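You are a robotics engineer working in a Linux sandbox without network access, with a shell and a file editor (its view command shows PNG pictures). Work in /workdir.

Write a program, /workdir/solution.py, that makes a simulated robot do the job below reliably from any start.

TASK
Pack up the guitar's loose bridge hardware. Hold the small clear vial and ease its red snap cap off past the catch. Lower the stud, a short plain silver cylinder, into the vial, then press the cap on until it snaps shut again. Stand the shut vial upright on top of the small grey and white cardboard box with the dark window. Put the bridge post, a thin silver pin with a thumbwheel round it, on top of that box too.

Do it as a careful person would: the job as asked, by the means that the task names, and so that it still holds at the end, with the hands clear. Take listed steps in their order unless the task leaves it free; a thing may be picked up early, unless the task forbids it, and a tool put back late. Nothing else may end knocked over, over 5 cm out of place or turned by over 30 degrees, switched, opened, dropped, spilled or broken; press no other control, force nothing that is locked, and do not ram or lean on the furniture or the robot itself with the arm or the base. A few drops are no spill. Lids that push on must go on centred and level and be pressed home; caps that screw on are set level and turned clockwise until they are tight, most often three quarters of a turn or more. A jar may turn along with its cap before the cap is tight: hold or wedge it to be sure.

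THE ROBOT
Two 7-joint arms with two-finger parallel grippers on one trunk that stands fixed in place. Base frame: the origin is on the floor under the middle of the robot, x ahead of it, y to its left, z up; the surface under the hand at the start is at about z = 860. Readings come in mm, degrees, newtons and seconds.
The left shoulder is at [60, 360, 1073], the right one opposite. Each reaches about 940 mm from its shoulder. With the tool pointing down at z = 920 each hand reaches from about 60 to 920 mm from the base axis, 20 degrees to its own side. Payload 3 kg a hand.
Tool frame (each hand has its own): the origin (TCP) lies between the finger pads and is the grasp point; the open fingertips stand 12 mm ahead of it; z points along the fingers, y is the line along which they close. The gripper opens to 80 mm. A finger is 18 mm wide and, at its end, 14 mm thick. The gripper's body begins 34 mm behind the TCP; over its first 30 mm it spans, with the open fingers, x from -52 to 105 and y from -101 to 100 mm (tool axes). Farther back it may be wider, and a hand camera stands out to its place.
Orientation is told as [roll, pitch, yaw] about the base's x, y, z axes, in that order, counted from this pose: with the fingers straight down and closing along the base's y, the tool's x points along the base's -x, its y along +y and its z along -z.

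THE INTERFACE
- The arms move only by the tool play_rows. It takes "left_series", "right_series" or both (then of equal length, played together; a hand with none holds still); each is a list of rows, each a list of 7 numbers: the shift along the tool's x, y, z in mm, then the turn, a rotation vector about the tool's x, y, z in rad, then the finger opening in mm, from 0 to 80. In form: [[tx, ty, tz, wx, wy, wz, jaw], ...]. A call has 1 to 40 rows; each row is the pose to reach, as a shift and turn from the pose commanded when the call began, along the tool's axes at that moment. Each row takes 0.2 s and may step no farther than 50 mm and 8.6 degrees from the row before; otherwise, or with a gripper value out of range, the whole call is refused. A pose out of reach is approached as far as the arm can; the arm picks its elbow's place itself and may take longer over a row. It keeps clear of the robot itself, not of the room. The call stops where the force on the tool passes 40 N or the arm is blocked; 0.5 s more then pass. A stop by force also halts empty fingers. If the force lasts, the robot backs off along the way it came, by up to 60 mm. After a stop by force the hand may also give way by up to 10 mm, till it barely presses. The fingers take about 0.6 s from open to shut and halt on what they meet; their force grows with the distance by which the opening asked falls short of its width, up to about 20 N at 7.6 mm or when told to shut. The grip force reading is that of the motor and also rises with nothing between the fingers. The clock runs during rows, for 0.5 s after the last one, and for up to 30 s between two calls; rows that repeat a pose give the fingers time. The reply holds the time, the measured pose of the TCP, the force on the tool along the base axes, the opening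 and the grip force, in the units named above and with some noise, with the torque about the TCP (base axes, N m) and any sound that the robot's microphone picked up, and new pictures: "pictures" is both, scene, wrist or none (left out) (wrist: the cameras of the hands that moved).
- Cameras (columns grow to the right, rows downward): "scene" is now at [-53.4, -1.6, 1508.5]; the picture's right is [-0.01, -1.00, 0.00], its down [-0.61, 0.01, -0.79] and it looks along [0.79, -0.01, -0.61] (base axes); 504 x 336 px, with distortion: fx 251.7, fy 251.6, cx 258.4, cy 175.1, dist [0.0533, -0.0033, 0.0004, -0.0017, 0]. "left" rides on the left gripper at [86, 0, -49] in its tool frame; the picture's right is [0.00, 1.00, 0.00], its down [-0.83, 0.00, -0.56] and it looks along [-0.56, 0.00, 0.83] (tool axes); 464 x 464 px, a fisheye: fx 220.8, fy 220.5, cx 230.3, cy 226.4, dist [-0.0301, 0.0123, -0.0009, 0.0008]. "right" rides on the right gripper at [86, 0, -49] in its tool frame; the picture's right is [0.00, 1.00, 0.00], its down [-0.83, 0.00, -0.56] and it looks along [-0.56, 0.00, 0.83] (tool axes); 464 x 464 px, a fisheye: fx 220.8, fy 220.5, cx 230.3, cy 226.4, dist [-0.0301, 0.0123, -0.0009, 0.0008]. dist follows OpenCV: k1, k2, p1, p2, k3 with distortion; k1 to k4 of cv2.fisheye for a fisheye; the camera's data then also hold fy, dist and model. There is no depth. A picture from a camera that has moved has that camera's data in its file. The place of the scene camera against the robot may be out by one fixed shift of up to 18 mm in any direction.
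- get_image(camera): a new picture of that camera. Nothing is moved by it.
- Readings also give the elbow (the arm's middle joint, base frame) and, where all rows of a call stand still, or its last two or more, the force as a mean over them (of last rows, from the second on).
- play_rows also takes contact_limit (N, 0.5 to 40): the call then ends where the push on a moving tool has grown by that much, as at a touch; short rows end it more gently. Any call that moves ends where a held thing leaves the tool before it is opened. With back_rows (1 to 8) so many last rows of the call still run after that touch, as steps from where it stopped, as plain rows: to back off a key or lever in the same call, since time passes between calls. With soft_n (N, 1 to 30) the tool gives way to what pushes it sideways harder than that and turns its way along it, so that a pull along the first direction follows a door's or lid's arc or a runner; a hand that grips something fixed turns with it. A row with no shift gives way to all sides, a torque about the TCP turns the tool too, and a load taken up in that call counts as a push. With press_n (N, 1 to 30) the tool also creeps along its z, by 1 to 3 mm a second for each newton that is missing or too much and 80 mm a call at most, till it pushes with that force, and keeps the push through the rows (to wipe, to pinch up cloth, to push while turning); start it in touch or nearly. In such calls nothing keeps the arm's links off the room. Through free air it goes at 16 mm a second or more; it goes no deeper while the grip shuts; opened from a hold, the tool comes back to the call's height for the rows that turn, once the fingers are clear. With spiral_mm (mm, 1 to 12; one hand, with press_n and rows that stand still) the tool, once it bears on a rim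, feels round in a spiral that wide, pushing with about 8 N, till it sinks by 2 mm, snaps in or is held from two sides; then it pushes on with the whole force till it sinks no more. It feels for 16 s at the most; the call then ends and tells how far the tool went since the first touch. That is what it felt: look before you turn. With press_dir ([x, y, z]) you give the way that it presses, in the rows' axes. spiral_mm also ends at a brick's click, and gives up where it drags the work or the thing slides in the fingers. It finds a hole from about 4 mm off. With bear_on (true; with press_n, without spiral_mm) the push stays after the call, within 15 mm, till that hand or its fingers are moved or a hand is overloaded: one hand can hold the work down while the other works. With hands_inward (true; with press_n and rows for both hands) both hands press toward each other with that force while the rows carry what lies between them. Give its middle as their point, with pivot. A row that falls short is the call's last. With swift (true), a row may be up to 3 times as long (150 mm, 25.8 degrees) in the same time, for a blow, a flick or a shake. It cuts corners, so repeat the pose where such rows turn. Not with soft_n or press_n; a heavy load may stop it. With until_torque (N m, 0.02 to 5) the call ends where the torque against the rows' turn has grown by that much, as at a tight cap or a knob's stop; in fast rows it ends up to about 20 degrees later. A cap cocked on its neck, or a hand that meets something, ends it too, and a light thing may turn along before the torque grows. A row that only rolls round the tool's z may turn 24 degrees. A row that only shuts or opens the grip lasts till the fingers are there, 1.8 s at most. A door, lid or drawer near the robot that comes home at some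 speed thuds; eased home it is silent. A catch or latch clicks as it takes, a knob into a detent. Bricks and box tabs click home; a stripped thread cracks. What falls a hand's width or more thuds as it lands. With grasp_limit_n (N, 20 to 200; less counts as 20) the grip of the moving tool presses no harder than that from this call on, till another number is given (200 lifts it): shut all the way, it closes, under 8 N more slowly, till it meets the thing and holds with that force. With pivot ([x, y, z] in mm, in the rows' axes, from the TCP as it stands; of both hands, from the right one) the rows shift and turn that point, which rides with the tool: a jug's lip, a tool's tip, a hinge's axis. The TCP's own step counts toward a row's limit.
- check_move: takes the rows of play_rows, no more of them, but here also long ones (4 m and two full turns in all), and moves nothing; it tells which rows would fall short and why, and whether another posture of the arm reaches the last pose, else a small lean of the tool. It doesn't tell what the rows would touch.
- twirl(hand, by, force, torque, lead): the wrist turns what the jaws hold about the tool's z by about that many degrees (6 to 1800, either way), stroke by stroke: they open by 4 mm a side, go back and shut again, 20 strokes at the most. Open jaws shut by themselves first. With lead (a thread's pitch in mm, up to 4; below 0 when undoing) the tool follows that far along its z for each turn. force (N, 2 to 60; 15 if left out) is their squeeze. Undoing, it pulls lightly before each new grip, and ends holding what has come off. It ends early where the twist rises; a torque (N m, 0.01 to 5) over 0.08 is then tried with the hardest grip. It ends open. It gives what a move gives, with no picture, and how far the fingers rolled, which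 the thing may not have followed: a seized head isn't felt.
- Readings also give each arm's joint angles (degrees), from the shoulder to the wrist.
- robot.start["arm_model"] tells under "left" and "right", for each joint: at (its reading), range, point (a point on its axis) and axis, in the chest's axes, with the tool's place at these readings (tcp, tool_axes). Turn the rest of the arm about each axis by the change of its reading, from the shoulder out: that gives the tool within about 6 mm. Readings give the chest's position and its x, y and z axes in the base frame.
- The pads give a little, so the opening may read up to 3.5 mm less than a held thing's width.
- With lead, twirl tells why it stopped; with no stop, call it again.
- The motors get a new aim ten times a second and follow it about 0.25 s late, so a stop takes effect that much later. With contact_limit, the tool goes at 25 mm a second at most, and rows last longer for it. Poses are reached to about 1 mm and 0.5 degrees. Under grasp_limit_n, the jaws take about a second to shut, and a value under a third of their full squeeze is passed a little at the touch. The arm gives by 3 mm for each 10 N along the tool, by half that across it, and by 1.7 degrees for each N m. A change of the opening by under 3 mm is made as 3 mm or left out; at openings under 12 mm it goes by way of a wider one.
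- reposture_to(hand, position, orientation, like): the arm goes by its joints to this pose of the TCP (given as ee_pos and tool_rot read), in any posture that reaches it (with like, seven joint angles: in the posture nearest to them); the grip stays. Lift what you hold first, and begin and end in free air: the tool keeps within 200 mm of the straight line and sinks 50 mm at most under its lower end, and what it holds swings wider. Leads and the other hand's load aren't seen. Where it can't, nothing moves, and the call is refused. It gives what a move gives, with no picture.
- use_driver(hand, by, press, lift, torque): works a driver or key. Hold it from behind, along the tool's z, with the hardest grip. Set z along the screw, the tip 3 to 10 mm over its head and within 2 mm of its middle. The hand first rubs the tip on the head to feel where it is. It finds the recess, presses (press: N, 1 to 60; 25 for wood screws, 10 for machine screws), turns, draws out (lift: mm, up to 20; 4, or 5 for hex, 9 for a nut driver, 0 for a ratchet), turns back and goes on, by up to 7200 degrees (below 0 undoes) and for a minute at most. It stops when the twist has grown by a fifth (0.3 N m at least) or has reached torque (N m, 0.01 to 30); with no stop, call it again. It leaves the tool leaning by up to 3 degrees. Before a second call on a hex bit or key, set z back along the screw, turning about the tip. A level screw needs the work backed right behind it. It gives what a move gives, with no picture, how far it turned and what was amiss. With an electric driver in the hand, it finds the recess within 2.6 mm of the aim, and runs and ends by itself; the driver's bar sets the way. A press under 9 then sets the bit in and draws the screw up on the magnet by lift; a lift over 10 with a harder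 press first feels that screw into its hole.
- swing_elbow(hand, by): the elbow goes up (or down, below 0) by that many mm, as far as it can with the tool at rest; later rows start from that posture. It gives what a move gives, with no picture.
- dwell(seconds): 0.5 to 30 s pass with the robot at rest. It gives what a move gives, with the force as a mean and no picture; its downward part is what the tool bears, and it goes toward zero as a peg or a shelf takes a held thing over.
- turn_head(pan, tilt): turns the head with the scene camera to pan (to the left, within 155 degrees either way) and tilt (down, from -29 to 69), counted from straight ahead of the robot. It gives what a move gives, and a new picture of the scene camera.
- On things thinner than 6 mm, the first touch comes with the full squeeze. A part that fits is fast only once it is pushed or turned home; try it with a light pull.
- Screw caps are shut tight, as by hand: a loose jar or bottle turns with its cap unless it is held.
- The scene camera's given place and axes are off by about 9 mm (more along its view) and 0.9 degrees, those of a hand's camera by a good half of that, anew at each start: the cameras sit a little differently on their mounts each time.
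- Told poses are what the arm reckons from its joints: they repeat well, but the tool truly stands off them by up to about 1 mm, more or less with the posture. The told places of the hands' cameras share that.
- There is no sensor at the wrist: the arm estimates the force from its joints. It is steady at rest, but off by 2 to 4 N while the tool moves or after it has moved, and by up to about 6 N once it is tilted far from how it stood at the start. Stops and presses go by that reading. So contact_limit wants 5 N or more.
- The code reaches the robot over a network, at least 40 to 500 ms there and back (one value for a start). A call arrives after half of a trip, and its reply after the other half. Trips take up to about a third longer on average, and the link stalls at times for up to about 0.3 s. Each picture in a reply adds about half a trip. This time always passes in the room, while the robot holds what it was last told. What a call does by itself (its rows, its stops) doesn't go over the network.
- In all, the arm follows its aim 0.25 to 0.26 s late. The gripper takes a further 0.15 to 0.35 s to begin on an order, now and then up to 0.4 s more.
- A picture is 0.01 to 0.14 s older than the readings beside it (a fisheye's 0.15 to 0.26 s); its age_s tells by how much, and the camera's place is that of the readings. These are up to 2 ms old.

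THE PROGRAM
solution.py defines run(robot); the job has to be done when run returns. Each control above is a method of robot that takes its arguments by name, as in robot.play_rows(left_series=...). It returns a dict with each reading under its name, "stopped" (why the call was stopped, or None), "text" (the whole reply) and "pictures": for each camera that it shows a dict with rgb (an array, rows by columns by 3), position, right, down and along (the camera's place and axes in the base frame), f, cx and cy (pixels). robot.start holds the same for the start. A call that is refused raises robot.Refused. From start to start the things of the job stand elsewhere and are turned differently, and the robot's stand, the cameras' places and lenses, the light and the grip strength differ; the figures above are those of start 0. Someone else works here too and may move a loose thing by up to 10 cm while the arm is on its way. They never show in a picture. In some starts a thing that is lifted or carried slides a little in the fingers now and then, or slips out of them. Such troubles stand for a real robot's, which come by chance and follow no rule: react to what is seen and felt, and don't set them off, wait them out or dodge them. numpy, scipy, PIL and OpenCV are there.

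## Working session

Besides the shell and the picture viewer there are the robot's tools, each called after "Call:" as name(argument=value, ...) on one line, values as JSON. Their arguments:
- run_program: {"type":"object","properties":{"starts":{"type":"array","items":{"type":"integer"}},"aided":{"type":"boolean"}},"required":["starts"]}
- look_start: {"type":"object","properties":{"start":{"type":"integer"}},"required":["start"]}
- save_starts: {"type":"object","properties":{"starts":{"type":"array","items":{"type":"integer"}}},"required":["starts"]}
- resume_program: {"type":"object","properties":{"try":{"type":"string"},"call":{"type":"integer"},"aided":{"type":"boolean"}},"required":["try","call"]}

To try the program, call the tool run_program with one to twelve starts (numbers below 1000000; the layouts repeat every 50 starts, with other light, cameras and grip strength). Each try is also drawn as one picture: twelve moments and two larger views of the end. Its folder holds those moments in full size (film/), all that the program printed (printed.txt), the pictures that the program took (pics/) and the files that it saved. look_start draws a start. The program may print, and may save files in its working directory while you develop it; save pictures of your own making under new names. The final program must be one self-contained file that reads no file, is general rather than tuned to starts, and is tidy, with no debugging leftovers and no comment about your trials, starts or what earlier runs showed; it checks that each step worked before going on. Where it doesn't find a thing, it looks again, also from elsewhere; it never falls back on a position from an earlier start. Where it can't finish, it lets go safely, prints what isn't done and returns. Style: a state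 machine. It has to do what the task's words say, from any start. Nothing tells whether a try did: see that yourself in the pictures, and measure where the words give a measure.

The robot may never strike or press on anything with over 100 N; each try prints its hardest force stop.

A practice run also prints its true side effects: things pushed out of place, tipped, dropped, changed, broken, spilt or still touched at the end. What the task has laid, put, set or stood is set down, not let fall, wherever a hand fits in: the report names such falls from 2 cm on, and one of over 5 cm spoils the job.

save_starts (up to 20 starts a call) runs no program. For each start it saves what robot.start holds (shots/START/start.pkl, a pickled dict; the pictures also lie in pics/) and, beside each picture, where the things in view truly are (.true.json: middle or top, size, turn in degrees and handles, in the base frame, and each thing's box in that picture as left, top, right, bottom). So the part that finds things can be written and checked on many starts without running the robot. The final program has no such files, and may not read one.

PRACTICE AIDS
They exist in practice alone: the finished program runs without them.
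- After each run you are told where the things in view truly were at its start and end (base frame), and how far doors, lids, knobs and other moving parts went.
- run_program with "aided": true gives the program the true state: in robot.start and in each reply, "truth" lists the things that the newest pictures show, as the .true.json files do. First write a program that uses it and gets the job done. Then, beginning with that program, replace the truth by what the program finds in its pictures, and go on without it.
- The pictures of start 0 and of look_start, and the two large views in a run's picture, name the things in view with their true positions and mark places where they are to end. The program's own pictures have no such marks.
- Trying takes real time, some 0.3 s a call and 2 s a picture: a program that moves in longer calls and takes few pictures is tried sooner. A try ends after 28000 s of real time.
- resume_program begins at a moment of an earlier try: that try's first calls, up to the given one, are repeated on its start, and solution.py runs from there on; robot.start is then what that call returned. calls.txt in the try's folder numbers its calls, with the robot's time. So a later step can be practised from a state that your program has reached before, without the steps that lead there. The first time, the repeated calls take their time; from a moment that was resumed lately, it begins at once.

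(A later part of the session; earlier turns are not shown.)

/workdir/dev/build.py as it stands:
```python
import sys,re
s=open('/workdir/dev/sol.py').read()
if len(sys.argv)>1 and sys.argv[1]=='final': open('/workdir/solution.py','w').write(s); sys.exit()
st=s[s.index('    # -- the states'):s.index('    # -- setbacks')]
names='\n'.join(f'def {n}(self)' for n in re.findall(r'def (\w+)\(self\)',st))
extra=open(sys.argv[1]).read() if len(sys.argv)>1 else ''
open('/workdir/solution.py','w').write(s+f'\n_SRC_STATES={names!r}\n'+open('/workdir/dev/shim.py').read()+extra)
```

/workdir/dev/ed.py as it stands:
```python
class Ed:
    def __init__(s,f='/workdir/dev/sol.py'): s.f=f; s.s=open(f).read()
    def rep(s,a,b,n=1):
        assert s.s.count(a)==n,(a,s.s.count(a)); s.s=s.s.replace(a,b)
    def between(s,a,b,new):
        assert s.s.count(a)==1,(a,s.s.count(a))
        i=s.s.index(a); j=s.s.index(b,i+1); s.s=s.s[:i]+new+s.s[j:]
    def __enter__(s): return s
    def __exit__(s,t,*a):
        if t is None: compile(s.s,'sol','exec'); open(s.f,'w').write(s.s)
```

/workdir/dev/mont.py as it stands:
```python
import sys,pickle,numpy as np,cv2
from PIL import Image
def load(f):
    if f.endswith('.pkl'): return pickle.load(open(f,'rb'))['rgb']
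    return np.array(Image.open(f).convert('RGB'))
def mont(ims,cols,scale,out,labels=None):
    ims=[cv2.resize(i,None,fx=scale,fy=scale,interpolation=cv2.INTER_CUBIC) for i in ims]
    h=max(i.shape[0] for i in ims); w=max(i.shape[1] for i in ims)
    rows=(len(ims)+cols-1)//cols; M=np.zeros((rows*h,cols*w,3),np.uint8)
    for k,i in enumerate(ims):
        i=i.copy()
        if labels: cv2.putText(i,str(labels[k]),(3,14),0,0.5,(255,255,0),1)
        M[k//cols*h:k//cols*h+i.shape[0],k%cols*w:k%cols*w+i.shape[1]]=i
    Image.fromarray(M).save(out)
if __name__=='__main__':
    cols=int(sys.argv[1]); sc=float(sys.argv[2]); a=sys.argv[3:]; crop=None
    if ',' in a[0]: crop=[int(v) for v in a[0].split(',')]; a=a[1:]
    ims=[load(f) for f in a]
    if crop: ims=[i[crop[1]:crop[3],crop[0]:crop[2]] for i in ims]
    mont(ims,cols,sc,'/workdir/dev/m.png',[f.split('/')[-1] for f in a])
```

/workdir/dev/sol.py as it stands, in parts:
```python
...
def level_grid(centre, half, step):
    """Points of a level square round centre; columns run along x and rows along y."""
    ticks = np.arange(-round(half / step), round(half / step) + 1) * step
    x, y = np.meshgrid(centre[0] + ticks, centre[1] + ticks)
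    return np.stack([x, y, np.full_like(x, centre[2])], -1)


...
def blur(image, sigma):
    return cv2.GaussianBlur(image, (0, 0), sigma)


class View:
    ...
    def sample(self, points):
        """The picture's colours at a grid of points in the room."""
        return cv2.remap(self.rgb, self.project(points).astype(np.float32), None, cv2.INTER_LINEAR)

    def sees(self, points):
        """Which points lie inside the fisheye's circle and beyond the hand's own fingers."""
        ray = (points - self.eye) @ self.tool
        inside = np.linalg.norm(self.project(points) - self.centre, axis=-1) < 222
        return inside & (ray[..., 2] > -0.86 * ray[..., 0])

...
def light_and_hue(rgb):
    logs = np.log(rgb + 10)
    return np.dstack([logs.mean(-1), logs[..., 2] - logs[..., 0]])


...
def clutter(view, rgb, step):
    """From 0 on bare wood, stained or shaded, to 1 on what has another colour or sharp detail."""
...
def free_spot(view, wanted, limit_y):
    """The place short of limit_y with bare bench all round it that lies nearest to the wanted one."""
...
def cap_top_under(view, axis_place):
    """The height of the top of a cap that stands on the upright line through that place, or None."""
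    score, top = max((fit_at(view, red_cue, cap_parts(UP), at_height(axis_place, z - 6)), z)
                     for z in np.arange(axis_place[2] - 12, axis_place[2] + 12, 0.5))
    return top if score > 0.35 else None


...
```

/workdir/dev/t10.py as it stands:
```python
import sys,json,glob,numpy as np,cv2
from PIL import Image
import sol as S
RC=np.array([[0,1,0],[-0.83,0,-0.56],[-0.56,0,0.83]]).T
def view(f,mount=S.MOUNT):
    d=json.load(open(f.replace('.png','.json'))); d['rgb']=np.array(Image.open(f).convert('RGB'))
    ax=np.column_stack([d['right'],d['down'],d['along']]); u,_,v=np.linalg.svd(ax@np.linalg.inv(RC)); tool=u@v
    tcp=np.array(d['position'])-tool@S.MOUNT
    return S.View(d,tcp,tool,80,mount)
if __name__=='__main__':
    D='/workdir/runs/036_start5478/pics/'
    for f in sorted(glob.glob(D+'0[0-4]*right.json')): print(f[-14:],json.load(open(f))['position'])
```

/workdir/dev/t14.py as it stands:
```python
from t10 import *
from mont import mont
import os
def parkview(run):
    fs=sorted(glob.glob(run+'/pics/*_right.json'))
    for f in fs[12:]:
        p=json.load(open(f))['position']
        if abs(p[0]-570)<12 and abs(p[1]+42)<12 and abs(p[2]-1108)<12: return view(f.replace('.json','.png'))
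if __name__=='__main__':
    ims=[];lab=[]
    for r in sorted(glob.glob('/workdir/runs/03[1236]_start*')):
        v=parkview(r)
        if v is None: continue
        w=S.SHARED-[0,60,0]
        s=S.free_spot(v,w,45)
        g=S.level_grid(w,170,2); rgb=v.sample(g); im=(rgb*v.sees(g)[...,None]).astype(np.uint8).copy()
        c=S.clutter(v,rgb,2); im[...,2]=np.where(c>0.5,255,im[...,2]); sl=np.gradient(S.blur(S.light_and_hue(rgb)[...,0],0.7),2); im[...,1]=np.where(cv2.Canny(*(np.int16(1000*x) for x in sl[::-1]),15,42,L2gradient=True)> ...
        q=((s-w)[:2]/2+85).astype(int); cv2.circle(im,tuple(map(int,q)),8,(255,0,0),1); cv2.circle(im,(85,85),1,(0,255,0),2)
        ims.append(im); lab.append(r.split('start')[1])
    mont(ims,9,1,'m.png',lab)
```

View /workdir/dev/m.png

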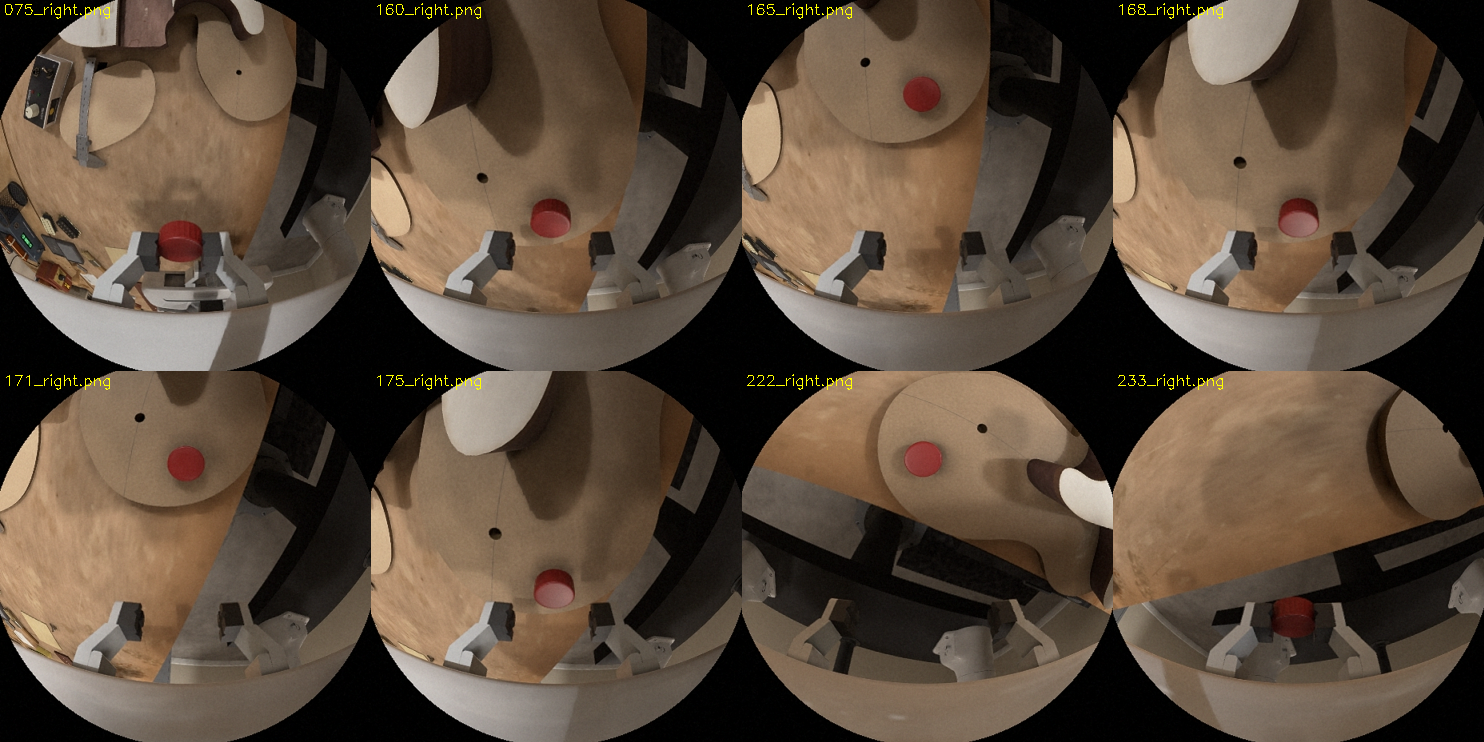

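```bash
cd /workdir/dev; python3 - <<'E'
from ed import Ed
with Ed() as e:
    e.between('''def free_spot(view, wanted, limit_y):''','''def cap_top_under(''','''def free_spot(view, wanted, limit_y):
    """The place short of limit_y with bare bench all round it that lies nearest to the wanted one."""
    step = 2.0
    grid = level_grid(wanted, 170, step)
    rgb = view.sample(grid)
    slopes = np.gradient(blur(light_and_hue(rgb)[..., 0], 0.7), step)
    rims = cv2.Canny(*(np.int16(1000 * slope) for slope in slopes[::-1]), 15, 42, L2gradient=True)
    bare = (clutter(view, rgb, step) < 0.5) & (rims == 0) & view.sees(grid)
    room = cv2.distanceTransform(np.pad(bare, 1).astype(np.uint8), cv2.DIST_L2, 5)[1:-1, 1:-1] * step
    patches = cv2.connectedComponents(np.uint8(room > 12))[1]
    bench = patches == np.argmax(np.bincount(patches[room > 12], minlength=1))     # smaller ones are wooden templates
    merit = np.minimum(room, 60) - 0.25 * np.linalg.norm(grid - wanted, axis=-1)
    merit -= 1000 * (~bench | (grid[..., 1] > limit_y))
    return grid[np.unravel_index(np.argmax(merit), merit.shape)]


''')
E
awk 'length>120' sol.py; sed -i 's/03\[1236\]_start/03[267]_start/' t14.py; python3 t14.py
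```

```text
(no output)
```

View /workdir/dev/m.png

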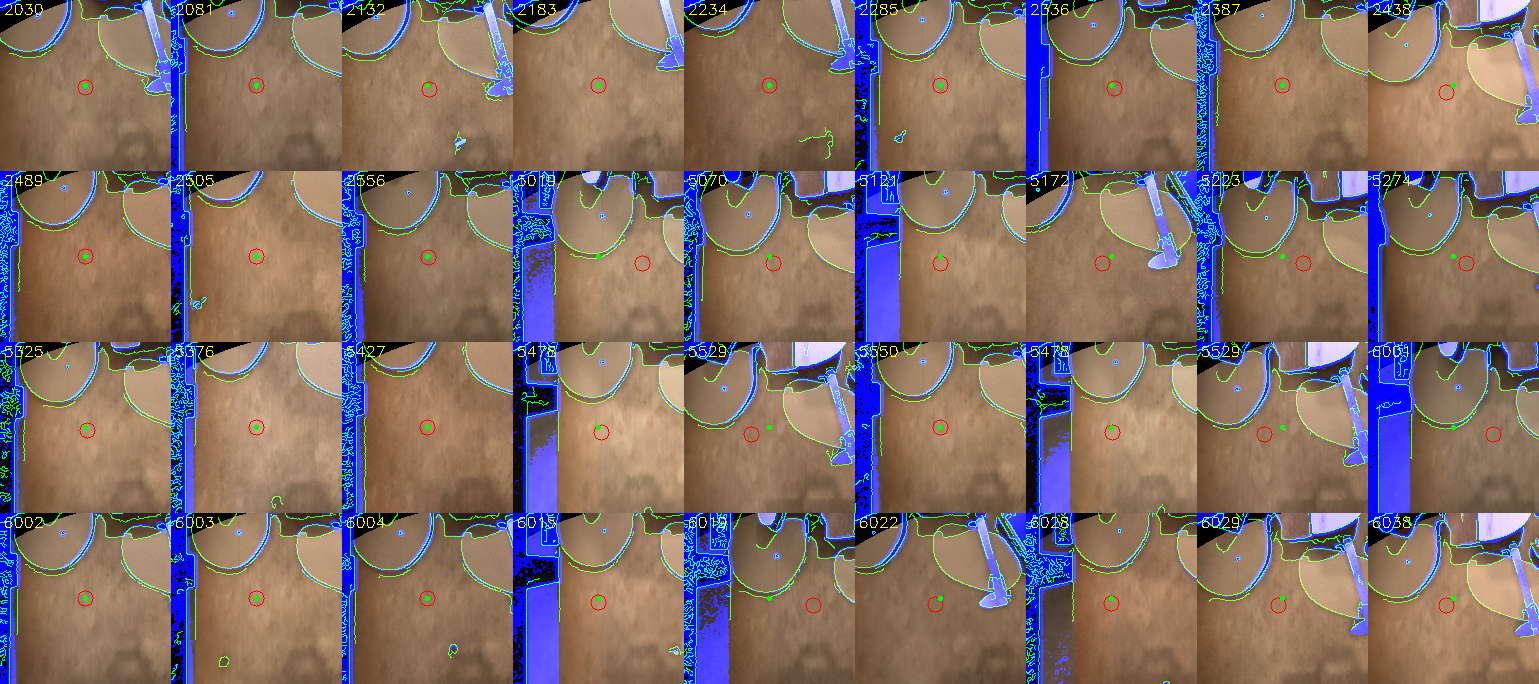

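```bash
cd /workdir/dev; cp sol.py sol_v10.py; python3 build.py final; diff sol.py ../solution.py && echo same
```

```text
same
```

Call:
run_program(starts=[6019,7001,7069,7105,7156,7207,7258,7309,7360,7411,7462,7513])

```text
start 6019: the program ran to its end; ended at 511 s after 307 calls; force stops 0; side effects: none; picture: runs/038_start6019/film.png
truly, at the start (base frame, mm): fret wire vial middle [550.0, 150.0, 878.0], turned -90.0 degrees; tailpiece stud middle [847.0, -160.0, 868.0], turned -90.0 degrees; bridge box middle [798.0, -212.0, 876.0], turned -68.0 degrees; bridge post middle [672.0, 339.0, 867.0], turned -43.0 degrees; red vial cap middle [550.0, 150.0, 902.0], turned -90.0 degrees; unfinished guitar body middle [598.0, -290.0, 899.0], turned -95.0 degrees; box flap middle [773.0, -153.0, 877.0], turned to -0.0 degrees (shut 0.0, open 150.0); body routing template middle [521.0, -188.0, 868.0], turned -90.0 degrees; green pencil middle [659.0, -417.0, 925.0], turned 121.0 degrees; drill chuck key middle [782.0, -300.0, 869.0], turned -180.0 degrees; test box level knob middle [802.0, -28.0, 903.0], turned to 0.0 degrees (shut 0.0, open 270.0); pickup test box middle [789.0, -53.0, 880.0], turned -122.0 degrees; small yellow screwdriver middle [793.0, -316.0, 866.0], turned 43.0 degrees; cavity cover template middle [695.0, 0.0, 862.0], turned -90.0 degrees; amber screwdriver middle [814.0, -320.0, 868.0], turned 53.0 degrees; vernier caliper middle [712.0, 8.0, 866.0], turned -106.0 degrees
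truly, at the end (base frame, mm): fret wire vial middle [811.0, -247.0, 911.0], turned 90.0 degrees; tailpiece stud middle [810.0, -248.0, 904.0], turned 88.0 degrees; bridge box middle [798.0, -212.0, 876.0], turned -68.0 degrees; bridge post middle [782.0, -173.0, 900.0], turned 114.0 degrees; red vial cap middle [811.0, -247.0, 935.0], turned 112.0 degrees; box flap middle [774.0, -153.0, 877.0], turned to 0.0 degrees (shut 0.0, open 150.0); test box toggle switch middle [753.0, -80.0, 908.0], turned to 32.0 degrees (shut 32.0, open -32.0); pickup test box middle [789.0, -53.0, 880.0], turned -122.0 degrees; test box level knob middle [802.0, -28.0, 903.0], turned to 0.0 degrees (shut 0.0, open 270.0); drill chuck key middle [782.0, -300.0, 869.0], turned -180.0 degrees; small yellow screwdriver middle [793.0, -316.0, 866.0], turned 43.0 degrees; amber screwdriver middle [814.0, -320.0, 868.0], turned 53.0 degrees; long steel ruler middle [972.0, -264.0, 886.0], turned -107.0 degrees; vernier caliper middle [712.0, 8.0, 866.0], turned -106.0 degrees; cavity cover template middle [695.0, 0.0, 862.0], turned -90.0 degrees; black centre punch middle [807.0, -373.0, 865.0], turned -123.0 degrees
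truly, parts that move: box flap turns from 0 (shut) to 150 (open) degrees: -0 at the start, -0 to -0 on the way, 0 at the end; test box level knob turns from 0 (shut) to 270 (open) degrees: 0 at the start, 0 to 0 on the way, 0 at the end; caliper slider slides from 0 (shut) to 110 (open) mm: -0 at the start, -0 to -0 on the way, -0 at the end; test box toggle switch turns from 32 (shut) to -32 (open) degrees: 32 at the start, 32 to 32 on the way, 32 at the end; middle bench drawer slides from 0 (shut) to 340 (open) mm: 0 at the start, 0 to 0 on the way, 0 at the end; right bench drawer slides from 0 (shut) to 340 (open) mm: 62 at the start, 62 to 62 on the way, 62 at the end; notebook cover turns from 0 (shut) to 175 (open) degrees: -0 at the start, -0 to -0 on the way, -0 at the end; polarity switch turns from -28 (shut) to 28 (open) degrees: -28 at the start, -28 to -28 on the way, -28 at the end
shut_vial: the cap slipped out of the right hand
tip_up: the cap slipped out of the right hand
The job is done.

start 7001: the program ran to its end; ended at 340 s after 167 calls; force stops 0; side effects: none; picture: runs/038_start7001/film.png
truly, at the start (base frame, mm): fret wire vial middle [550.0, 150.0, 878.0], turned -90.0 degrees; tailpiece stud middle [847.0, -160.0, 868.0], turned -90.0 degrees; bridge box middle [798.0, -212.0, 876.0], turned -68.0 degrees; bridge post middle [432.0, 259.0, 867.0], turned 150.0 degrees; body routing template middle [521.0, -188.0, 868.0], turned -90.0 degrees; unfinished guitar body middle [598.0, -290.0, 899.0], turned -95.0 degrees; red vial cap middle [550.0, 150.0, 902.0], turned -90.0 degrees; green pencil middle [659.0, -417.0, 925.0], turned 121.0 degrees; cavity cover template middle [695.0, 0.0, 862.0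], turned -90.0 degrees; box flap middle [773.0, -153.0, 877.0], turned to -0.0 degrees (shut 0.0, open 150.0); vernier caliper middle [712.0, 8.0, 866.0], turned -106.0 degrees; drill chuck key middle [782.0, -300.0, 869.0], turned -180.0 degrees; pickup test box middle [789.0, -53.0, 880.0], turned -122.0 degrees; test box level knob middle [802.0, -28.0, 903.0], turned to 0.0 degrees (shut 0.0, open 270.0); blue rag middle [460.0, -388.0, 768.0], turned -90.0 degrees; small yellow screwdriver middle [793.0, -316.0, 866.0], turned 43.0 degrees
truly, at the end (base frame, mm): fret wire vial middle [812.0, -249.0, 911.0], turned 90.0 degrees; tailpiece stud middle [810.0, -249.0, 904.0], turned 88.0 degrees; bridge box middle [798.0, -212.0, 876.0], turned -68.0 degrees; bridge post middle [783.0, -173.0, 900.0], turned 112.0 degrees; red vial cap middle [812.0, -249.0, 935.0], turned 90.0 degrees; box flap middle [774.0, -153.0, 877.0], turned to -0.0 degrees (shut 0.0, open 150.0); test box toggle switch middle [753.0, -80.0, 908.0], turned to 32.0 degrees (shut 32.0, open -32.0); pickup test box middle [789.0, -53.0, 880.0], turned -122.0 degrees; test box level knob middle [802.0, -28.0, 903.0], turned to 0.0 degrees (shut 0.0, open 270.0); drill chuck key middle [782.0, -300.0, 869.0], turned -180.0 degrees; small yellow screwdriver middle [793.0, -316.0, 866.0], turned 43.0 degrees; amber screwdriver middle [814.0, -320.0, 868.0], turned 53.0 degrees; long steel ruler middle [972.0, -264.0, 886.0], turned -107.0 degrees; vernier caliper middle [712.0, 8.0, 866.0], turned -106.0 degrees; cavity cover template middle [695.0, 0.0, 862.0], turned -90.0 degrees; black centre punch middle [807.0, -373.0, 865.0], turned -123.0 degrees
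truly, parts that move: box flap turns from 0 (shut) to 150 (open) degrees: -0 at the start, -0 to -0 on the way, -0 at the end; test box level knob turns from 0 (shut) to 270 (open) degrees: 0 at the start, 0 to 0 on the way, 0 at the end; caliper slider slides from 0 (shut) to 110 (open) mm: -0 at the start, -0 to -0 on the way, -0 at the end; middle bench drawer slides from 0 (shut) to 340 (open) mm: 0 at the start, 0 to 0 on the way, 0 at the end; test box toggle switch turns from 32 (shut) to -32 (open) degrees: 32 at the start, 32 to 32 on the way, 32 at the end; right bench drawer slides from 0 (shut) to 340 (open) mm: 62 at the start, 62 to 62 on the way, 62 at the end; notebook cover turns from 0 (shut) to 175 (open) degrees: -0 at the start, -0 to -0 on the way, -0 at the end
The job is done.

start 7069: the program ran to its end; ended at 304 s after 190 calls; force stops 0; side effects: none; picture: runs/038_start7069/film.png
truly, at the start (base frame, mm): fret wire vial middle [550.0, 150.0, 878.0], turned -90.0 degrees; tailpiece stud middle [847.0, -160.0, 868.0], turned -90.0 degrees; bridge box middle [798.0, -212.0, 876.0], turned -68.0 degrees; bridge post middle [672.0, 339.0, 867.0], turned -43.0 degrees; red vial cap middle [550.0, 150.0, 902.0], turned -90.0 degrees; body routing template middle [521.0, -188.0, 868.0], turned -90.0 degrees; unfinished guitar body middle [598.0, -290.0, 899.0], turned -95.0 degrees; caliper slider middle [734.0, 61.0, 867.0], slid to -0.0 (shut 0.0, open 110.0); box flap middle [773.0, -153.0, 877.0], turned to -0.0 degrees (shut 0.0, open 150.0); green pencil middle [659.0, -417.0, 925.0], turned 121.0 degrees; cavity cover template middle [695.0, 0.0, 862.0], turned -90.0 degrees; vernier caliper middle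 [712.0, 8.0, 866.0], turned -106.0 degrees; test box level knob middle [802.0, -28.0, 903.0], turned to 0.0 degrees (shut 0.0, open 270.0); pickup test box middle [789.0, -53.0, 880.0], turned -122.0 degrees; maple headstock veneer middle [745.0, 430.0, 861.0], turned -93.0 degrees; drill chuck key middle [782.0, -300.0, 869.0], turned -180.0 degrees
truly, at the end (base frame, mm): fret wire vial middle [810.0, -248.0, 911.0], turned 90.0 degrees; tailpiece stud middle [809.0, -249.0, 904.0], turned 88.0 degrees; bridge box middle [798.0, -212.0, 876.0], turned -68.0 degrees; bridge post middle [783.0, -172.0, 900.0], turned 112.0 degrees; red vial cap middle [810.0, -248.0, 935.0], turned 89.0 degrees; box flap middle [773.0, -153.0, 877.0], turned to 0.0 degrees (shut 0.0, open 150.0); test box toggle switch middle [753.0, -80.0, 908.0], turned to 32.0 degrees (shut 32.0, open -32.0); pickup test box middle [789.0, -53.0, 880.0], turned -122.0 degrees; test box level knob middle [802.0, -28.0, 903.0], turned to 0.0 degrees (shut 0.0, open 270.0); drill chuck key middle [782.0, -300.0, 869.0], turned -180.0 degrees; small yellow screwdriver middle [793.0, -316.0, 866.0], turned 43.0 degrees; amber screwdriver middle [814.0, -320.0, 868.0], turned 53.0 degrees; long steel ruler middle [972.0, -264.0, 886.0], turned -107.0 degrees; vernier caliper middle [712.0, 8.0, 866.0], turned -106.0 degrees; cavity cover template middle [695.0, 0.0, 862.0], turned -90.0 degrees; black centre punch middle [807.0, -373.0, 865.0], turned -123.0 degrees
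truly, parts that move: caliper slider slides from 0 (shut) to 110 (open) mm: -0 at the start, -0 to -0 on the way, -0 at the end; box flap turns from 0 (shut) to 150 (open) degrees: -0 at the start, -0 to -0 on the way, 0 at the end; test box level knob turns from 0 (shut) to 270 (open) degrees: 0 at the start, 0 to 0 on the way, 0 at the end; middle bench drawer slides from 0 (shut) to 340 (open) mm: 0 at the start, 0 to 0 on the way, 0 at the end; test box toggle switch turns from 32 (shut) to -32 (open) degrees: 32 at the start, 32 to 32 on the way, 32 at the end; right bench drawer slides from 0 (shut) to 340 (open) mm: 62 at the start, 62 to 62 on the way, 62 at the end; notebook cover turns from 0 (shut) to 175 (open) degrees: -0 at the start, -0 to -0 on the way, -0 at the end; polarity switch turns from -28 (shut) to 28 (open) degrees: -28 at the start, -28 to -28 on the way, -28 at the end
bring_round: the fingers didn't get round the post
The job is done.

start 7105: the program ran to its end; ended at 293 s after 162 calls; force stops 0; side effects: none; picture: runs/038_start7105/film.png
truly, at the start (base frame, mm): fret wire vial middle [500.0, 50.0, 878.0], turned -90.0 degrees; tailpiece stud middle [797.0, -260.0, 868.0], turned -90.0 degrees; bridge box middle [748.0, -312.0, 876.0], turned -68.0 degrees; bridge post middle [373.0, 117.0, 867.0], turned -47.0 degrees; unfinished guitar body middle [548.0, -390.0, 899.0], turned -95.0 degrees; green pencil middle [609.0, -517.0, 925.0], turned 121.0 degrees; red vial cap middle [500.0, 50.0, 902.0], turned -90.0 degrees; body routing template middle [470.0, -288.0, 868.0], turned -90.0 degrees; test box toggle switch middle [703.0, -180.0, 908.0], turned to 32.0 degrees (shut 32.0, open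 -32.0); box flap middle [723.0, -253.0, 877.0], turned to -0.0 degrees (shut 0.0, open 150.0); drill chuck key middle [732.0, -401.0, 869.0], turned -180.0 degrees; caliper slider middle [684.0, -39.0, 867.0], slid to -0.0 (shut 0.0, open 110.0); small yellow screwdriver middle [743.0, -417.0, 866.0], turned 43.0 degrees; amber screwdriver middle [764.0, -421.0, 868.0], turned 53.0 degrees; black humbucker pickup middle [820.0, 170.0, 869.0], turned -69.0 degrees; vernier caliper middle [662.0, -92.0, 866.0], turned -106.0 degrees
truly, at the end (base frame, mm): fret wire vial middle [763.0, -348.0, 911.0], turned 90.0 degrees; tailpiece stud middle [763.0, -348.0, 904.0], turned 82.0 degrees; bridge box middle [748.0, -312.0, 876.0], turned -68.0 degrees; bridge post middle [732.0, -274.0, 900.0], turned 112.0 degrees; red vial cap middle [763.0, -348.0, 935.0], turned 112.0 degrees; box flap middle [723.0, -253.0, 877.0], turned to -0.0 degrees (shut 0.0, open 150.0); test box toggle switch middle [703.0, -180.0, 908.0], turned to 32.0 degrees (shut 32.0, open -32.0); pickup test box middle [739.0, -153.0, 880.0], turned -122.0 degrees; test box level knob middle [752.0, -128.0, 903.0], turned to 0.0 degrees (shut 0.0, open 270.0); drill chuck key middle [732.0, -401.0, 869.0], turned -180.0 degrees; small yellow screwdriver middle [743.0, -417.0, 866.0], turned 43.0 degrees; amber screwdriver middle [764.0, -421.0, 868.0], turned 53.0 degrees; long steel ruler middle [922.0, -364.0, 886.0], turned -107.0 degrees; vernier caliper middle [662.0, -92.0, 866.0], turned -106.0 degrees; cavity cover template middle [645.0, -100.0, 862.0], turned -90.0 degrees; black centre punch middle [756.0, -474.0, 865.0], turned -123.0 degrees
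truly, parts that move: test box toggle switch turns from 32 (shut) to -32 (open) degrees: 32 at the start, 32 to 32 on the way, 32 at the end; box flap turns from 0 (shut) to 150 (open) degrees: -0 at the start, -0 to -0 on the way, -0 at the end; caliper slider slides from 0 (shut) to 110 (open) mm: -0 at the start, -0 to -0 on the way, -0 at the end; middle bench drawer slides from 0 (shut) to 340 (open) mm: 0 at the start, 0 to 0 on the way, 0 at the end; test box level knob turns from 0 (shut) to 270 (open) degrees: 0 at the start, 0 to 0 on the way, 0 at the end; right bench drawer slides from 0 (shut) to 340 (open) mm: 62 at the start, 62 to 62 on the way, 62 at the end; notebook cover turns from 0 (shut) to 175 (open) degrees: -0 at the start, -0 to -0 on the way, -0 at the end
The job is done.

start 7156: the program ran to its end; ended at 298 s after 175 calls; force stops 0; side effects: none; picture: runs/038_start7156/film.png
truly, at the start (base frame, mm): fret wire vial middle [500.0, 100.0, 878.0], turned -90.0 degrees; tailpiece stud middle [797.0, -210.0, 868.0], turned -90.0 degrees; bridge box middle [748.0, -262.0, 876.0], turned -68.0 degrees; bridge post middle [433.0, 407.0, 867.0], turned 81.0 degrees; unfinished guitar body middle [548.0, -340.0, 899.0], turned -95.0 degrees; red vial cap middle [500.0, 100.0, 902.0], turned -90.0 degrees; green pencil middle [609.0, -467.0, 925.0], turned 121.0 degrees; body routing template middle [470.0, -238.0, 868.0], turned -90.0 degrees; box flap middle [723.0, -203.0, 877.0], turned to -0.0 degrees (shut 0.0, open 150.0); drill chuck key middle [732.0, -351.0, 869.0], turned -180.0 degrees; small yellow screwdriver middle [743.0, -367.0, 866.0], turned 43.0 degrees; amber screwdriver middle [764.0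, -371.0, 868.0], turned 53.0 degrees; pickup test box middle [739.0, -103.0, 880.0], turned -122.0 degrees; test box level knob middle [752.0, -78.0, 903.0], turned to 0.0 degrees (shut 0.0, open 270.0); black centre punch middle [756.0, -424.0, 865.0], turned -123.0 degrees; cavity cover template middle [645.0, -50.0, 862.0], turned -90.0 degrees
truly, at the end (base frame, mm): fret wire vial middle [761.0, -298.0, 911.0], turned 89.0 degrees; tailpiece stud middle [761.0, -299.0, 904.0], turned 85.0 degrees; bridge box middle [748.0, -262.0, 876.0], turned -68.0 degrees; bridge post middle [737.0, -236.0, 900.0], turned -73.0 degrees; red vial cap middle [761.0, -298.0, 935.0], turned 88.0 degrees; box flap middle [723.0, -203.0, 877.0], turned to -0.0 degrees (shut 0.0, open 150.0); test box toggle switch middle [703.0, -130.0, 908.0], turned to 32.0 degrees (shut 32.0, open -32.0); pickup test box middle [739.0, -103.0, 880.0], turned -122.0 degrees; test box level knob middle [752.0, -78.0, 903.0], turned to 0.0 degrees (shut 0.0, open 270.0); drill chuck key middle [732.0, -351.0, 869.0], turned -180.0 degrees; small yellow screwdriver middle [743.0, -367.0, 866.0], turned 43.0 degrees; amber screwdriver middle [764.0, -371.0, 868.0], turned 53.0 degrees; long steel ruler middle [922.0, -314.0, 886.0], turned -107.0 degrees; vernier caliper middle [662.0, -42.0, 866.0], turned -106.0 degrees; cavity cover template middle [645.0, -50.0, 862.0], turned -90.0 degrees; black centre punch middle [756.0, -424.0, 865.0], turned -123.0 degrees
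truly, parts that move: box flap turns from 0 (shut) to 150 (open) degrees: -0 at the start, -0 to -0 on the way, -0 at the end; test box level knob turns from 0 (shut) to 270 (open) degrees: 0 at the start, 0 to 0 on the way, 0 at the end; caliper slider slides from 0 (shut) to 110 (open) mm: -0 at the start, -0 to -0 on the way, -0 at the end; test box toggle switch turns from 32 (shut) to -32 (open) degrees: 32 at the start, 32 to 32 on the way, 32 at the end; middle bench drawer slides from 0 (shut) to 340 (open) mm: 0 at the start, 0 to 0 on the way, 0 at the end; notebook cover turns from 0 (shut) to 175 (open) degrees: -0 at the start, -0 to -0 on the way, -0 at the end; right bench drawer slides from 0 (shut) to 340 (open) mm: 62 at the start, 62 to 62 on the way, 62 at the end
The job is done.

start 7207: the program ran to its end; ended at 273 s after 161 calls; force stops 0; side effects: none; picture: runs/038_start7207/film.png
truly, at the start (base frame, mm): fret wire vial middle [500.0, 100.0, 878.0], turned -90.0 degrees; tailpiece stud middle [797.0, -210.0, 868.0], turned -90.0 degrees; bridge box middle [748.0, -262.0, 876.0], turned -68.0 degrees; bridge post middle [504.0, 236.0, 867.0], turned 14.0 degrees; unfinished guitar body middle [548.0, -340.0, 899.0], turned -95.0 degrees; green pencil middle [609.0, -467.0, 925.0], turned 121.0 degrees; body routing template middle [471.0, -238.0, 868.0], turned -90.0 degrees; red vial cap middle [500.0, 100.0, 902.0], turned -90.0 degrees; drill chuck key middle [732.0, -350.0, 869.0], turned -180.0 degrees; box flap middle [723.0, -203.0, 877.0], turned to -0.0 degrees (shut 0.0, open 150.0); small yellow screwdriver middle [743.0, -366.0, 866.0], turned 43.0 degrees; amber screwdriver middle [764.0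, -370.0, 868.0], turned 53.0 degrees; maple headstock veneer middle [695.0, 380.0, 861.0], turned -93.0 degrees; black centre punch middle [757.0, -423.0, 865.0], turned -123.0 degrees; black humbucker pickup middle [820.0, 220.0, 869.0], turned -69.0 degrees; pickup test box middle [739.0, -103.0, 880.0], turned -122.0 degrees
truly, at the end (base frame, mm): fret wire vial middle [762.0, -298.0, 911.0], turned 91.0 degrees; tailpiece stud middle [762.0, -298.0, 904.0], turned 94.0 degrees; bridge box middle [748.0, -262.0, 876.0], turned -68.0 degrees; bridge post middle [734.0, -224.0, 900.0], turned 107.0 degrees; red vial cap middle [762.0, -298.0, 935.0], turned 92.0 degrees; box flap middle [724.0, -203.0, 877.0], turned to -0.0 degrees (shut 0.0, open 150.0); test box toggle switch middle [703.0, -130.0, 908.0], turned to 32.0 degrees (shut 32.0, open -32.0); pickup test box middle [739.0, -103.0, 880.0], turned -122.0 degrees; test box level knob middle [752.0, -78.0, 903.0], turned to 0.0 degrees (shut 0.0, open 270.0); drill chuck key middle [732.0, -350.0, 869.0], turned -180.0 degrees; small yellow screwdriver middle [743.0, -366.0, 866.0], turned 43.0 degrees; amber screwdriver middle [764.0, -370.0, 868.0], turned 53.0 degrees; long steel ruler middle [922.0, -314.0, 886.0], turned -107.0 degrees; vernier caliper middle [662.0, -42.0, 866.0], turned -106.0 degrees; cavity cover template middle [645.0, -50.0, 862.0], turned -90.0 degrees; black centre punch middle [757.0, -423.0, 865.0], turned -123.0 degrees
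truly, parts that move: box flap turns from 0 (shut) to 150 (open) degrees: -0 at the start, -0 to -0 on the way, -0 at the end; middle bench drawer slides from 0 (shut) to 340 (open) mm: 0 at the start, 0 to 0 on the way, 0 at the end; test box level knob turns from 0 (shut) to 270 (open) degrees: 0 at the start, 0 to 0 on the way, 0 at the end; caliper slider slides from 0 (shut) to 110 (open) mm: -0 at the start, -0 to -0 on the way, -0 at the end; test box toggle switch turns from 32 (shut) to -32 (open) degrees: 32 at the start, 32 to 32 on the way, 32 at the end; ceiling spotlight switch turns from -28 (shut) to 28 (open) degrees: 28 at the start, 28 to 28 on the way, 28 at the end; bench lamp switch turns from -28 (shut) to 28 (open) degrees: 28 at the start, 28 to 28 on the way, 28 at the end; notebook cover turns from 0 (shut) to 175 (open) degrees: -0 at the start, -0 to -0 on the way, -0 at the end
The job is done.

start 7258: the program ran to its end; ended at 354 s after 216 calls; force stops 0; side effects: none; picture: runs/038_start7258/film.png
truly, at the start (base frame, mm): fret wire vial middle [500.0, 50.0, 878.0], turned -90.0 degrees; tailpiece stud middle [797.0, -260.0, 868.0], turned -90.0 degrees; bridge box middle [748.0, -312.0, 876.0], turned -68.0 degrees; bridge post middle [462.0, 355.0, 867.0], turned -48.0 degrees; body routing template middle [470.0, -288.0, 868.0], turned -90.0 degrees; unfinished guitar body middle [548.0, -390.0, 899.0], turned -95.0 degrees; box flap middle [723.0, -253.0, 877.0], turned to -0.0 degrees (shut 0.0, open 150.0); red vial cap middle [500.0, 50.0, 902.0], turned -90.0 degrees; cavity cover template middle [645.0, -100.0, 862.0], turned -90.0 degrees; test box level knob middle [752.0, -128.0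, 903.0], turned to 0.0 degrees (shut 0.0, open 270.0); pickup test box middle [739.0, -153.0, 880.0], turned -122.0 degrees; vernier caliper middle [662.0, -92.0, 866.0], turned -106.0 degrees; caliper slider middle [684.0, -39.0, 867.0], slid to -0.0 (shut 0.0, open 110.0); drill chuck key middle [732.0, -401.0, 869.0], turned -180.0 degrees; green pencil middle [609.0, -517.0, 925.0], turned 121.0 degrees; maple headstock veneer middle [695.0, 330.0, 861.0], turned -93.0 degrees
truly, at the end (base frame, mm): fret wire vial middle [761.0, -347.0, 911.0], turned 90.0 degrees; tailpiece stud middle [760.0, -347.0, 904.0], turned 84.0 degrees; bridge box middle [747.0, -312.0, 876.0], turned -68.0 degrees; bridge post middle [732.0, -273.0, 900.0], turned 114.0 degrees; red vial cap middle [761.0, -347.0, 935.0], turned -16.0 degrees; box flap middle [723.0, -253.0, 877.0], turned to 0.0 degrees (shut 0.0, open 150.0); test box toggle switch middle [703.0, -180.0, 908.0], turned to 32.0 degrees (shut 32.0, open -32.0); pickup test box middle [739.0, -153.0, 880.0], turned -122.0 degrees; test box level knob middle [752.0, -128.0, 903.0], turned to 0.0 degrees (shut 0.0, open 270.0); drill chuck key middle [732.0, -401.0, 869.0], turned -180.0 degrees; small yellow screwdriver middle [743.0, -417.0, 866.0], turned 43.0 degrees; amber screwdriver middle [764.0, -421.0, 868.0], turned 53.0 degrees; long steel ruler middle [922.0, -364.0, 886.0], turned -107.0 degrees; vernier caliper middle [662.0, -92.0, 866.0], turned -106.0 degrees; cavity cover template middle [645.0, -100.0, 862.0], turned -90.0 degrees; black centre punch middle [756.0, -474.0, 865.0], turned -123.0 degrees
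truly, parts that move: box flap turns from 0 (shut) to 150 (open) degrees: -0 at the start, -0 to -0 on the way, 0 at the end; test box level knob turns from 0 (shut) to 270 (open) degrees: 0 at the start, 0 to 0 on the way, 0 at the end; caliper slider slides from 0 (shut) to 110 (open) mm: -0 at the start, -0 to -0 on the way, -0 at the end; middle bench drawer slides from 0 (shut) to 340 (open) mm: 0 at the start, 0 to 0 on the way, 0 at the end; test box toggle switch turns from 32 (shut) to -32 (open) degrees: 32 at the start, 32 to 32 on the way, 32 at the end; right bench drawer slides from 0 (shut) to 340 (open) mm: 62 at the start, 62 to 62 on the way, 62 at the end; notebook cover turns from 0 (shut) to 175 (open) degrees: -0 at the start, -0 to -0 on the way, -0 at the end
shut_vial: the cap slipped out of the right hand
The job is done.

start 7309: the program ran to its end; ended at 331 s after 165 calls; force stops 0; side effects: none; picture: runs/038_start7309/film.png
truly, at the start (base frame, mm): fret wire vial middle [500.0, 50.0, 878.0], turned -90.0 degrees; tailpiece stud middle [797.0, -260.0, 868.0], turned -90.0 degrees; bridge box middle [748.0, -312.0, 876.0], turned -68.0 degrees; bridge post middle [410.0, 231.0, 867.0], turned -42.0 degrees; unfinished guitar body middle [548.0, -390.0, 899.0], turned -95.0 degrees; body routing template middle [470.0, -288.0, 868.0], turned -90.0 degrees; green pencil middle [609.0, -517.0, 925.0], turned 121.0 degrees; box flap middle [723.0, -253.0, 877.0], turned to -0.0 degrees (shut 0.0, open 150.0); red vial cap middle [500.0, 50.0, 902.0], turned -90.0 degrees; drill chuck key middle [732.0, -401.0, 869.0], turned -180.0 degrees; small yellow screwdriver middle [743.0, -417.0, 866.0],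 turned 43.0 degrees; black humbucker pickup middle [820.0, 170.0, 869.0], turned -69.0 degrees; amber screwdriver middle [764.0, -421.0, 868.0], turned 53.0 degrees; cavity cover template middle [645.0, -100.0, 862.0], turned -90.0 degrees; pickup test box middle [739.0, -153.0, 880.0], turned -122.0 degrees; maple headstock veneer middle [695.0, 330.0, 861.0], turned -93.0 degrees
truly, at the end (base frame, mm): fret wire vial middle [760.0, -348.0, 911.0], turned 90.0 degrees; tailpiece stud middle [759.0, -348.0, 904.0], turned 97.0 degrees; bridge box middle [748.0, -312.0, 876.0], turned -68.0 degrees; bridge post middle [733.0, -272.0, 900.0], turned 113.0 degrees; red vial cap middle [760.0, -348.0, 935.0], turned 89.0 degrees; box flap middle [723.0, -253.0, 877.0], turned to -0.0 degrees (shut 0.0, open 150.0); test box toggle switch middle [703.0, -180.0, 908.0], turned to 32.0 degrees (shut 32.0, open -32.0); pickup test box middle [739.0, -153.0, 880.0], turned -122.0 degrees; test box level knob middle [752.0, -128.0, 903.0], turned to 0.0 degrees (shut 0.0, open 270.0); drill chuck key middle [732.0, -401.0, 869.0], turned -180.0 degrees; small yellow screwdriver middle [743.0, -417.0, 866.0], turned 43.0 degrees; amber screwdriver middle [764.0, -421.0, 868.0], turned 53.0 degrees; long steel ruler middle [922.0, -364.0, 886.0], turned -107.0 degrees; vernier caliper middle [662.0, -92.0, 866.0], turned -106.0 degrees; cavity cover template middle [645.0, -100.0, 862.0], turned -90.0 degrees; black centre punch middle [756.0, -474.0, 865.0], turned -123.0 degrees
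truly, parts that move: box flap turns from 0 (shut) to 150 (open) degrees: -0 at the start, -0 to -0 on the way, -0 at the end; middle bench drawer slides from 0 (shut) to 340 (open) mm: 0 at the start, 0 to 0 on the way, 0 at the end; test box toggle switch turns from 32 (shut) to -32 (open) degrees: 32 at the start, 32 to 32 on the way, 32 at the end; test box level knob turns from 0 (shut) to 270 (open) degrees: 0 at the start, 0 to 0 on the way, 0 at the end; caliper slider slides from 0 (shut) to 110 (open) mm: -0 at the start, -0 to -0 on the way, -0 at the end; ceiling spotlight switch turns from -28 (shut) to 28 (open) degrees: 28 at the start, 28 to 28 on the way, 28 at the end; bench lamp switch turns from -28 (shut) to 28 (open) degrees: 28 at the start, 28 to 28 on the way, 28 at the end; right bench drawer slides from 0 (shut) to 340 (open) mm: 62 at the start, 62 to 62 on the way, 62 at the end
The job is done.

start 7360: the program ran to its end; ended at 325 s after 191 calls; force stops 0; side effects: none; picture: runs/038_start7360/film.png
truly, at the start (base frame, mm): fret wire vial middle [500.0, 100.0, 878.0], turned -90.0 degrees; tailpiece stud middle [797.0, -210.0, 868.0], turned -90.0 degrees; bridge box middle [748.0, -262.0, 876.0], turned -68.0 degrees; bridge post middle [597.0, 447.0, 867.0], turned 63.0 degrees; unfinished guitar body middle [548.0, -340.0, 899.0], turned -95.0 degrees; green pencil middle [609.0, -467.0, 925.0], turned 121.0 degrees; body routing template middle [470.0, -238.0, 868.0], turned -90.0 degrees; box flap middle [723.0, -203.0, 877.0], turned to -0.0 degrees (shut 0.0, open 150.0); red vial cap middle [500.0, 100.0, 902.0], turned -90.0 degrees; drill chuck key middle [732.0, -351.0, 869.0],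 turned -180.0 degrees; small yellow screwdriver middle [743.0, -367.0, 866.0], turned 43.0 degrees; amber screwdriver middle [764.0, -371.0, 868.0], turned 53.0 degrees; black centre punch middle [756.0, -424.0, 865.0], turned -123.0 degrees; pickup test box middle [739.0, -103.0, 880.0], turned -122.0 degrees; test box level knob middle [752.0, -78.0, 903.0], turned to 0.0 degrees (shut 0.0, open 270.0); cavity cover template middle [645.0, -50.0, 862.0], turned -90.0 degrees
truly, at the end (base frame, mm): fret wire vial middle [760.0, -298.0, 911.0], turned 88.0 degrees; tailpiece stud middle [758.0, -298.0, 904.0], turned 92.0 degrees; bridge box middle [748.0, -262.0, 876.0], turned -68.0 degrees; bridge post middle [731.0, -222.0, 900.0], turned 114.0 degrees; red vial cap middle [760.0, -298.0, 935.0], turned 88.0 degrees; box flap middle [724.0, -203.0, 877.0], turned to -0.0 degrees (shut 0.0, open 150.0); test box toggle switch middle [703.0, -130.0, 908.0], turned to 32.0 degrees (shut 32.0, open -32.0); pickup test box middle [739.0, -103.0, 880.0], turned -122.0 degrees; test box level knob middle [752.0, -78.0, 903.0], turned to 0.0 degrees (shut 0.0, open 270.0); drill chuck key middle [732.0, -351.0, 869.0], turned -180.0 degrees; small yellow screwdriver middle [743.0, -367.0, 866.0], turned 43.0 degrees; amber screwdriver middle [764.0, -371.0, 868.0], turned 53.0 degrees; long steel ruler middle [922.0, -314.0, 886.0], turned -107.0 degrees; cavity cover template middle [645.0, -50.0, 862.0], turned -90.0 degrees; vernier caliper middle [662.0, -42.0, 866.0], turned -106.0 degrees; black centre punch middle [756.0, -424.0, 865.0], turned -123.0 degrees
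truly, parts that move: box flap turns from 0 (shut) to 150 (open) degrees: -0 at the start, -0 to -0 on the way, -0 at the end; test box level knob turns from 0 (shut) to 270 (open) degrees: 0 at the start, 0 to 0 on the way, 0 at the end; middle bench drawer slides from 0 (shut) to 340 (open) mm: 0 at the start, 0 to 0 on the way, 0 at the end; caliper slider slides from 0 (shut) to 110 (open) mm: -0 at the start, -0 to -0 on the way, -0 at the end; test box toggle switch turns from 32 (shut) to -32 (open) degrees: 32 at the start, 32 to 32 on the way, 32 at the end; notebook cover turns from 0 (shut) to 175 (open) degrees: -0 at the start, -0 to -0 on the way, -0 at the end; right bench drawer slides from 0 (shut) to 340 (open) mm: 62 at the start, 62 to 62 on the way, 62 at the end
take_post: the fingers didn't get round the post
The job is done.

start 7411: the program ran to its end; ended at 367 s after 193 calls; force stops 0; side effects: none; picture: runs/038_start7411/film.png
truly, at the start (base frame, mm): fret wire vial middle [450.0, 50.0, 878.0], turned -90.0 degrees; tailpiece stud middle [747.0, -260.0, 868.0], turned -90.0 degrees; bridge box middle [698.0, -312.0, 876.0], turned -68.0 degrees; bridge post middle [543.0, 405.0, 867.0], turned 174.0 degrees; unfinished guitar body middle [498.0, -390.0, 899.0], turned -95.0 degrees; red vial cap middle [450.0, 50.0, 902.0], turned -90.0 degrees; body routing template middle [420.0, -288.0, 868.0], turned -90.0 degrees; green pencil middle [559.0, -517.0, 925.0], turned 121.0 degrees; box flap middle [673.0, -253.0, 877.0], turned to -0.0 degrees (shut 0.0, open 150.0); drill chuck key middle [682.0, -401.0, 869.0], turned -180.0 degrees; maple headstock veneer middle [645.0, 330.0, 861.0], turned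 -93.0 degrees; small yellow screwdriver middle [693.0, -417.0, 866.0], turned 43.0 degrees; pickup test box middle [689.0, -153.0, 880.0], turned -122.0 degrees; test box level knob middle [702.0, -128.0, 903.0], turned to 0.0 degrees (shut 0.0, open 270.0); amber screwdriver middle [714.0, -421.0, 868.0], turned 53.0 degrees; cavity cover template middle [595.0, -100.0, 862.0], turned -90.0 degrees
truly, at the end (base frame, mm): fret wire vial middle [711.0, -349.0, 911.0], turned 89.0 degrees; tailpiece stud middle [711.0, -349.0, 904.0], turned 87.0 degrees; bridge box middle [698.0, -312.0, 876.0], turned -68.0 degrees; bridge post middle [681.0, -273.0, 900.0], turned 111.0 degrees; red vial cap middle [711.0, -349.0, 935.0], turned 90.0 degrees; box flap middle [673.0, -253.0, 877.0], turned to 0.0 degrees (shut 0.0, open 150.0); test box toggle switch middle [653.0, -180.0, 908.0], turned to 32.0 degrees (shut 32.0, open -32.0); pickup test box middle [689.0, -153.0, 880.0], turned -122.0 degrees; test box level knob middle [702.0, -128.0, 903.0], turned to 0.0 degrees (shut 0.0, open 270.0); drill chuck key middle [682.0, -401.0, 869.0], turned -180.0 degrees; small yellow screwdriver middle [693.0, -417.0, 866.0], turned 43.0 degrees; amber screwdriver middle [714.0, -421.0, 868.0], turned 53.0 degrees; long steel ruler middle [872.0, -364.0, 886.0], turned -107.0 degrees; vernier caliper middle [612.0, -92.0, 866.0], turned -106.0 degrees; cavity cover template middle [595.0, -100.0, 862.0], turned -90.0 degrees; black centre punch middle [706.0, -474.0, 865.0], turned -123.0 degrees
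truly, parts that move: box flap turns from 0 (shut) to 150 (open) degrees: -0 at the start, -0 to -0 on the way, 0 at the end; test box level knob turns from 0 (shut) to 270 (open) degrees: 0 at the start, 0 to 0 on the way, 0 at the end; test box toggle switch turns from 32 (shut) to -32 (open) degrees: 32 at the start, 32 to 32 on the way, 32 at the end; caliper slider slides from 0 (shut) to 110 (open) mm: -0 at the start, -0 to -0 on the way, -0 at the end; middle bench drawer slides from 0 (shut) to 340 (open) mm: 0 at the start, 0 to 0 on the way, 0 at the end; ceiling spotlight switch turns from -28 (shut) to 28 (open) degrees: 28 at the start, 28 to 28 on the way, 28 at the end; bench lamp switch turns from -28 (shut) to 28 (open) degrees: 28 at the start, 28 to 28 on the way, 28 at the end; notebook cover turns from 0 (shut) to 175 (open) degrees: -0 at the start, -0 to -0 on the way, -0 at the end
set_aside: the post slipped out of the left hand
The job is done.

start 7462: the program ran to its end; ended at 300 s after 162 calls; force stops 0; side effects: none; picture: runs/038_start7462/film.png
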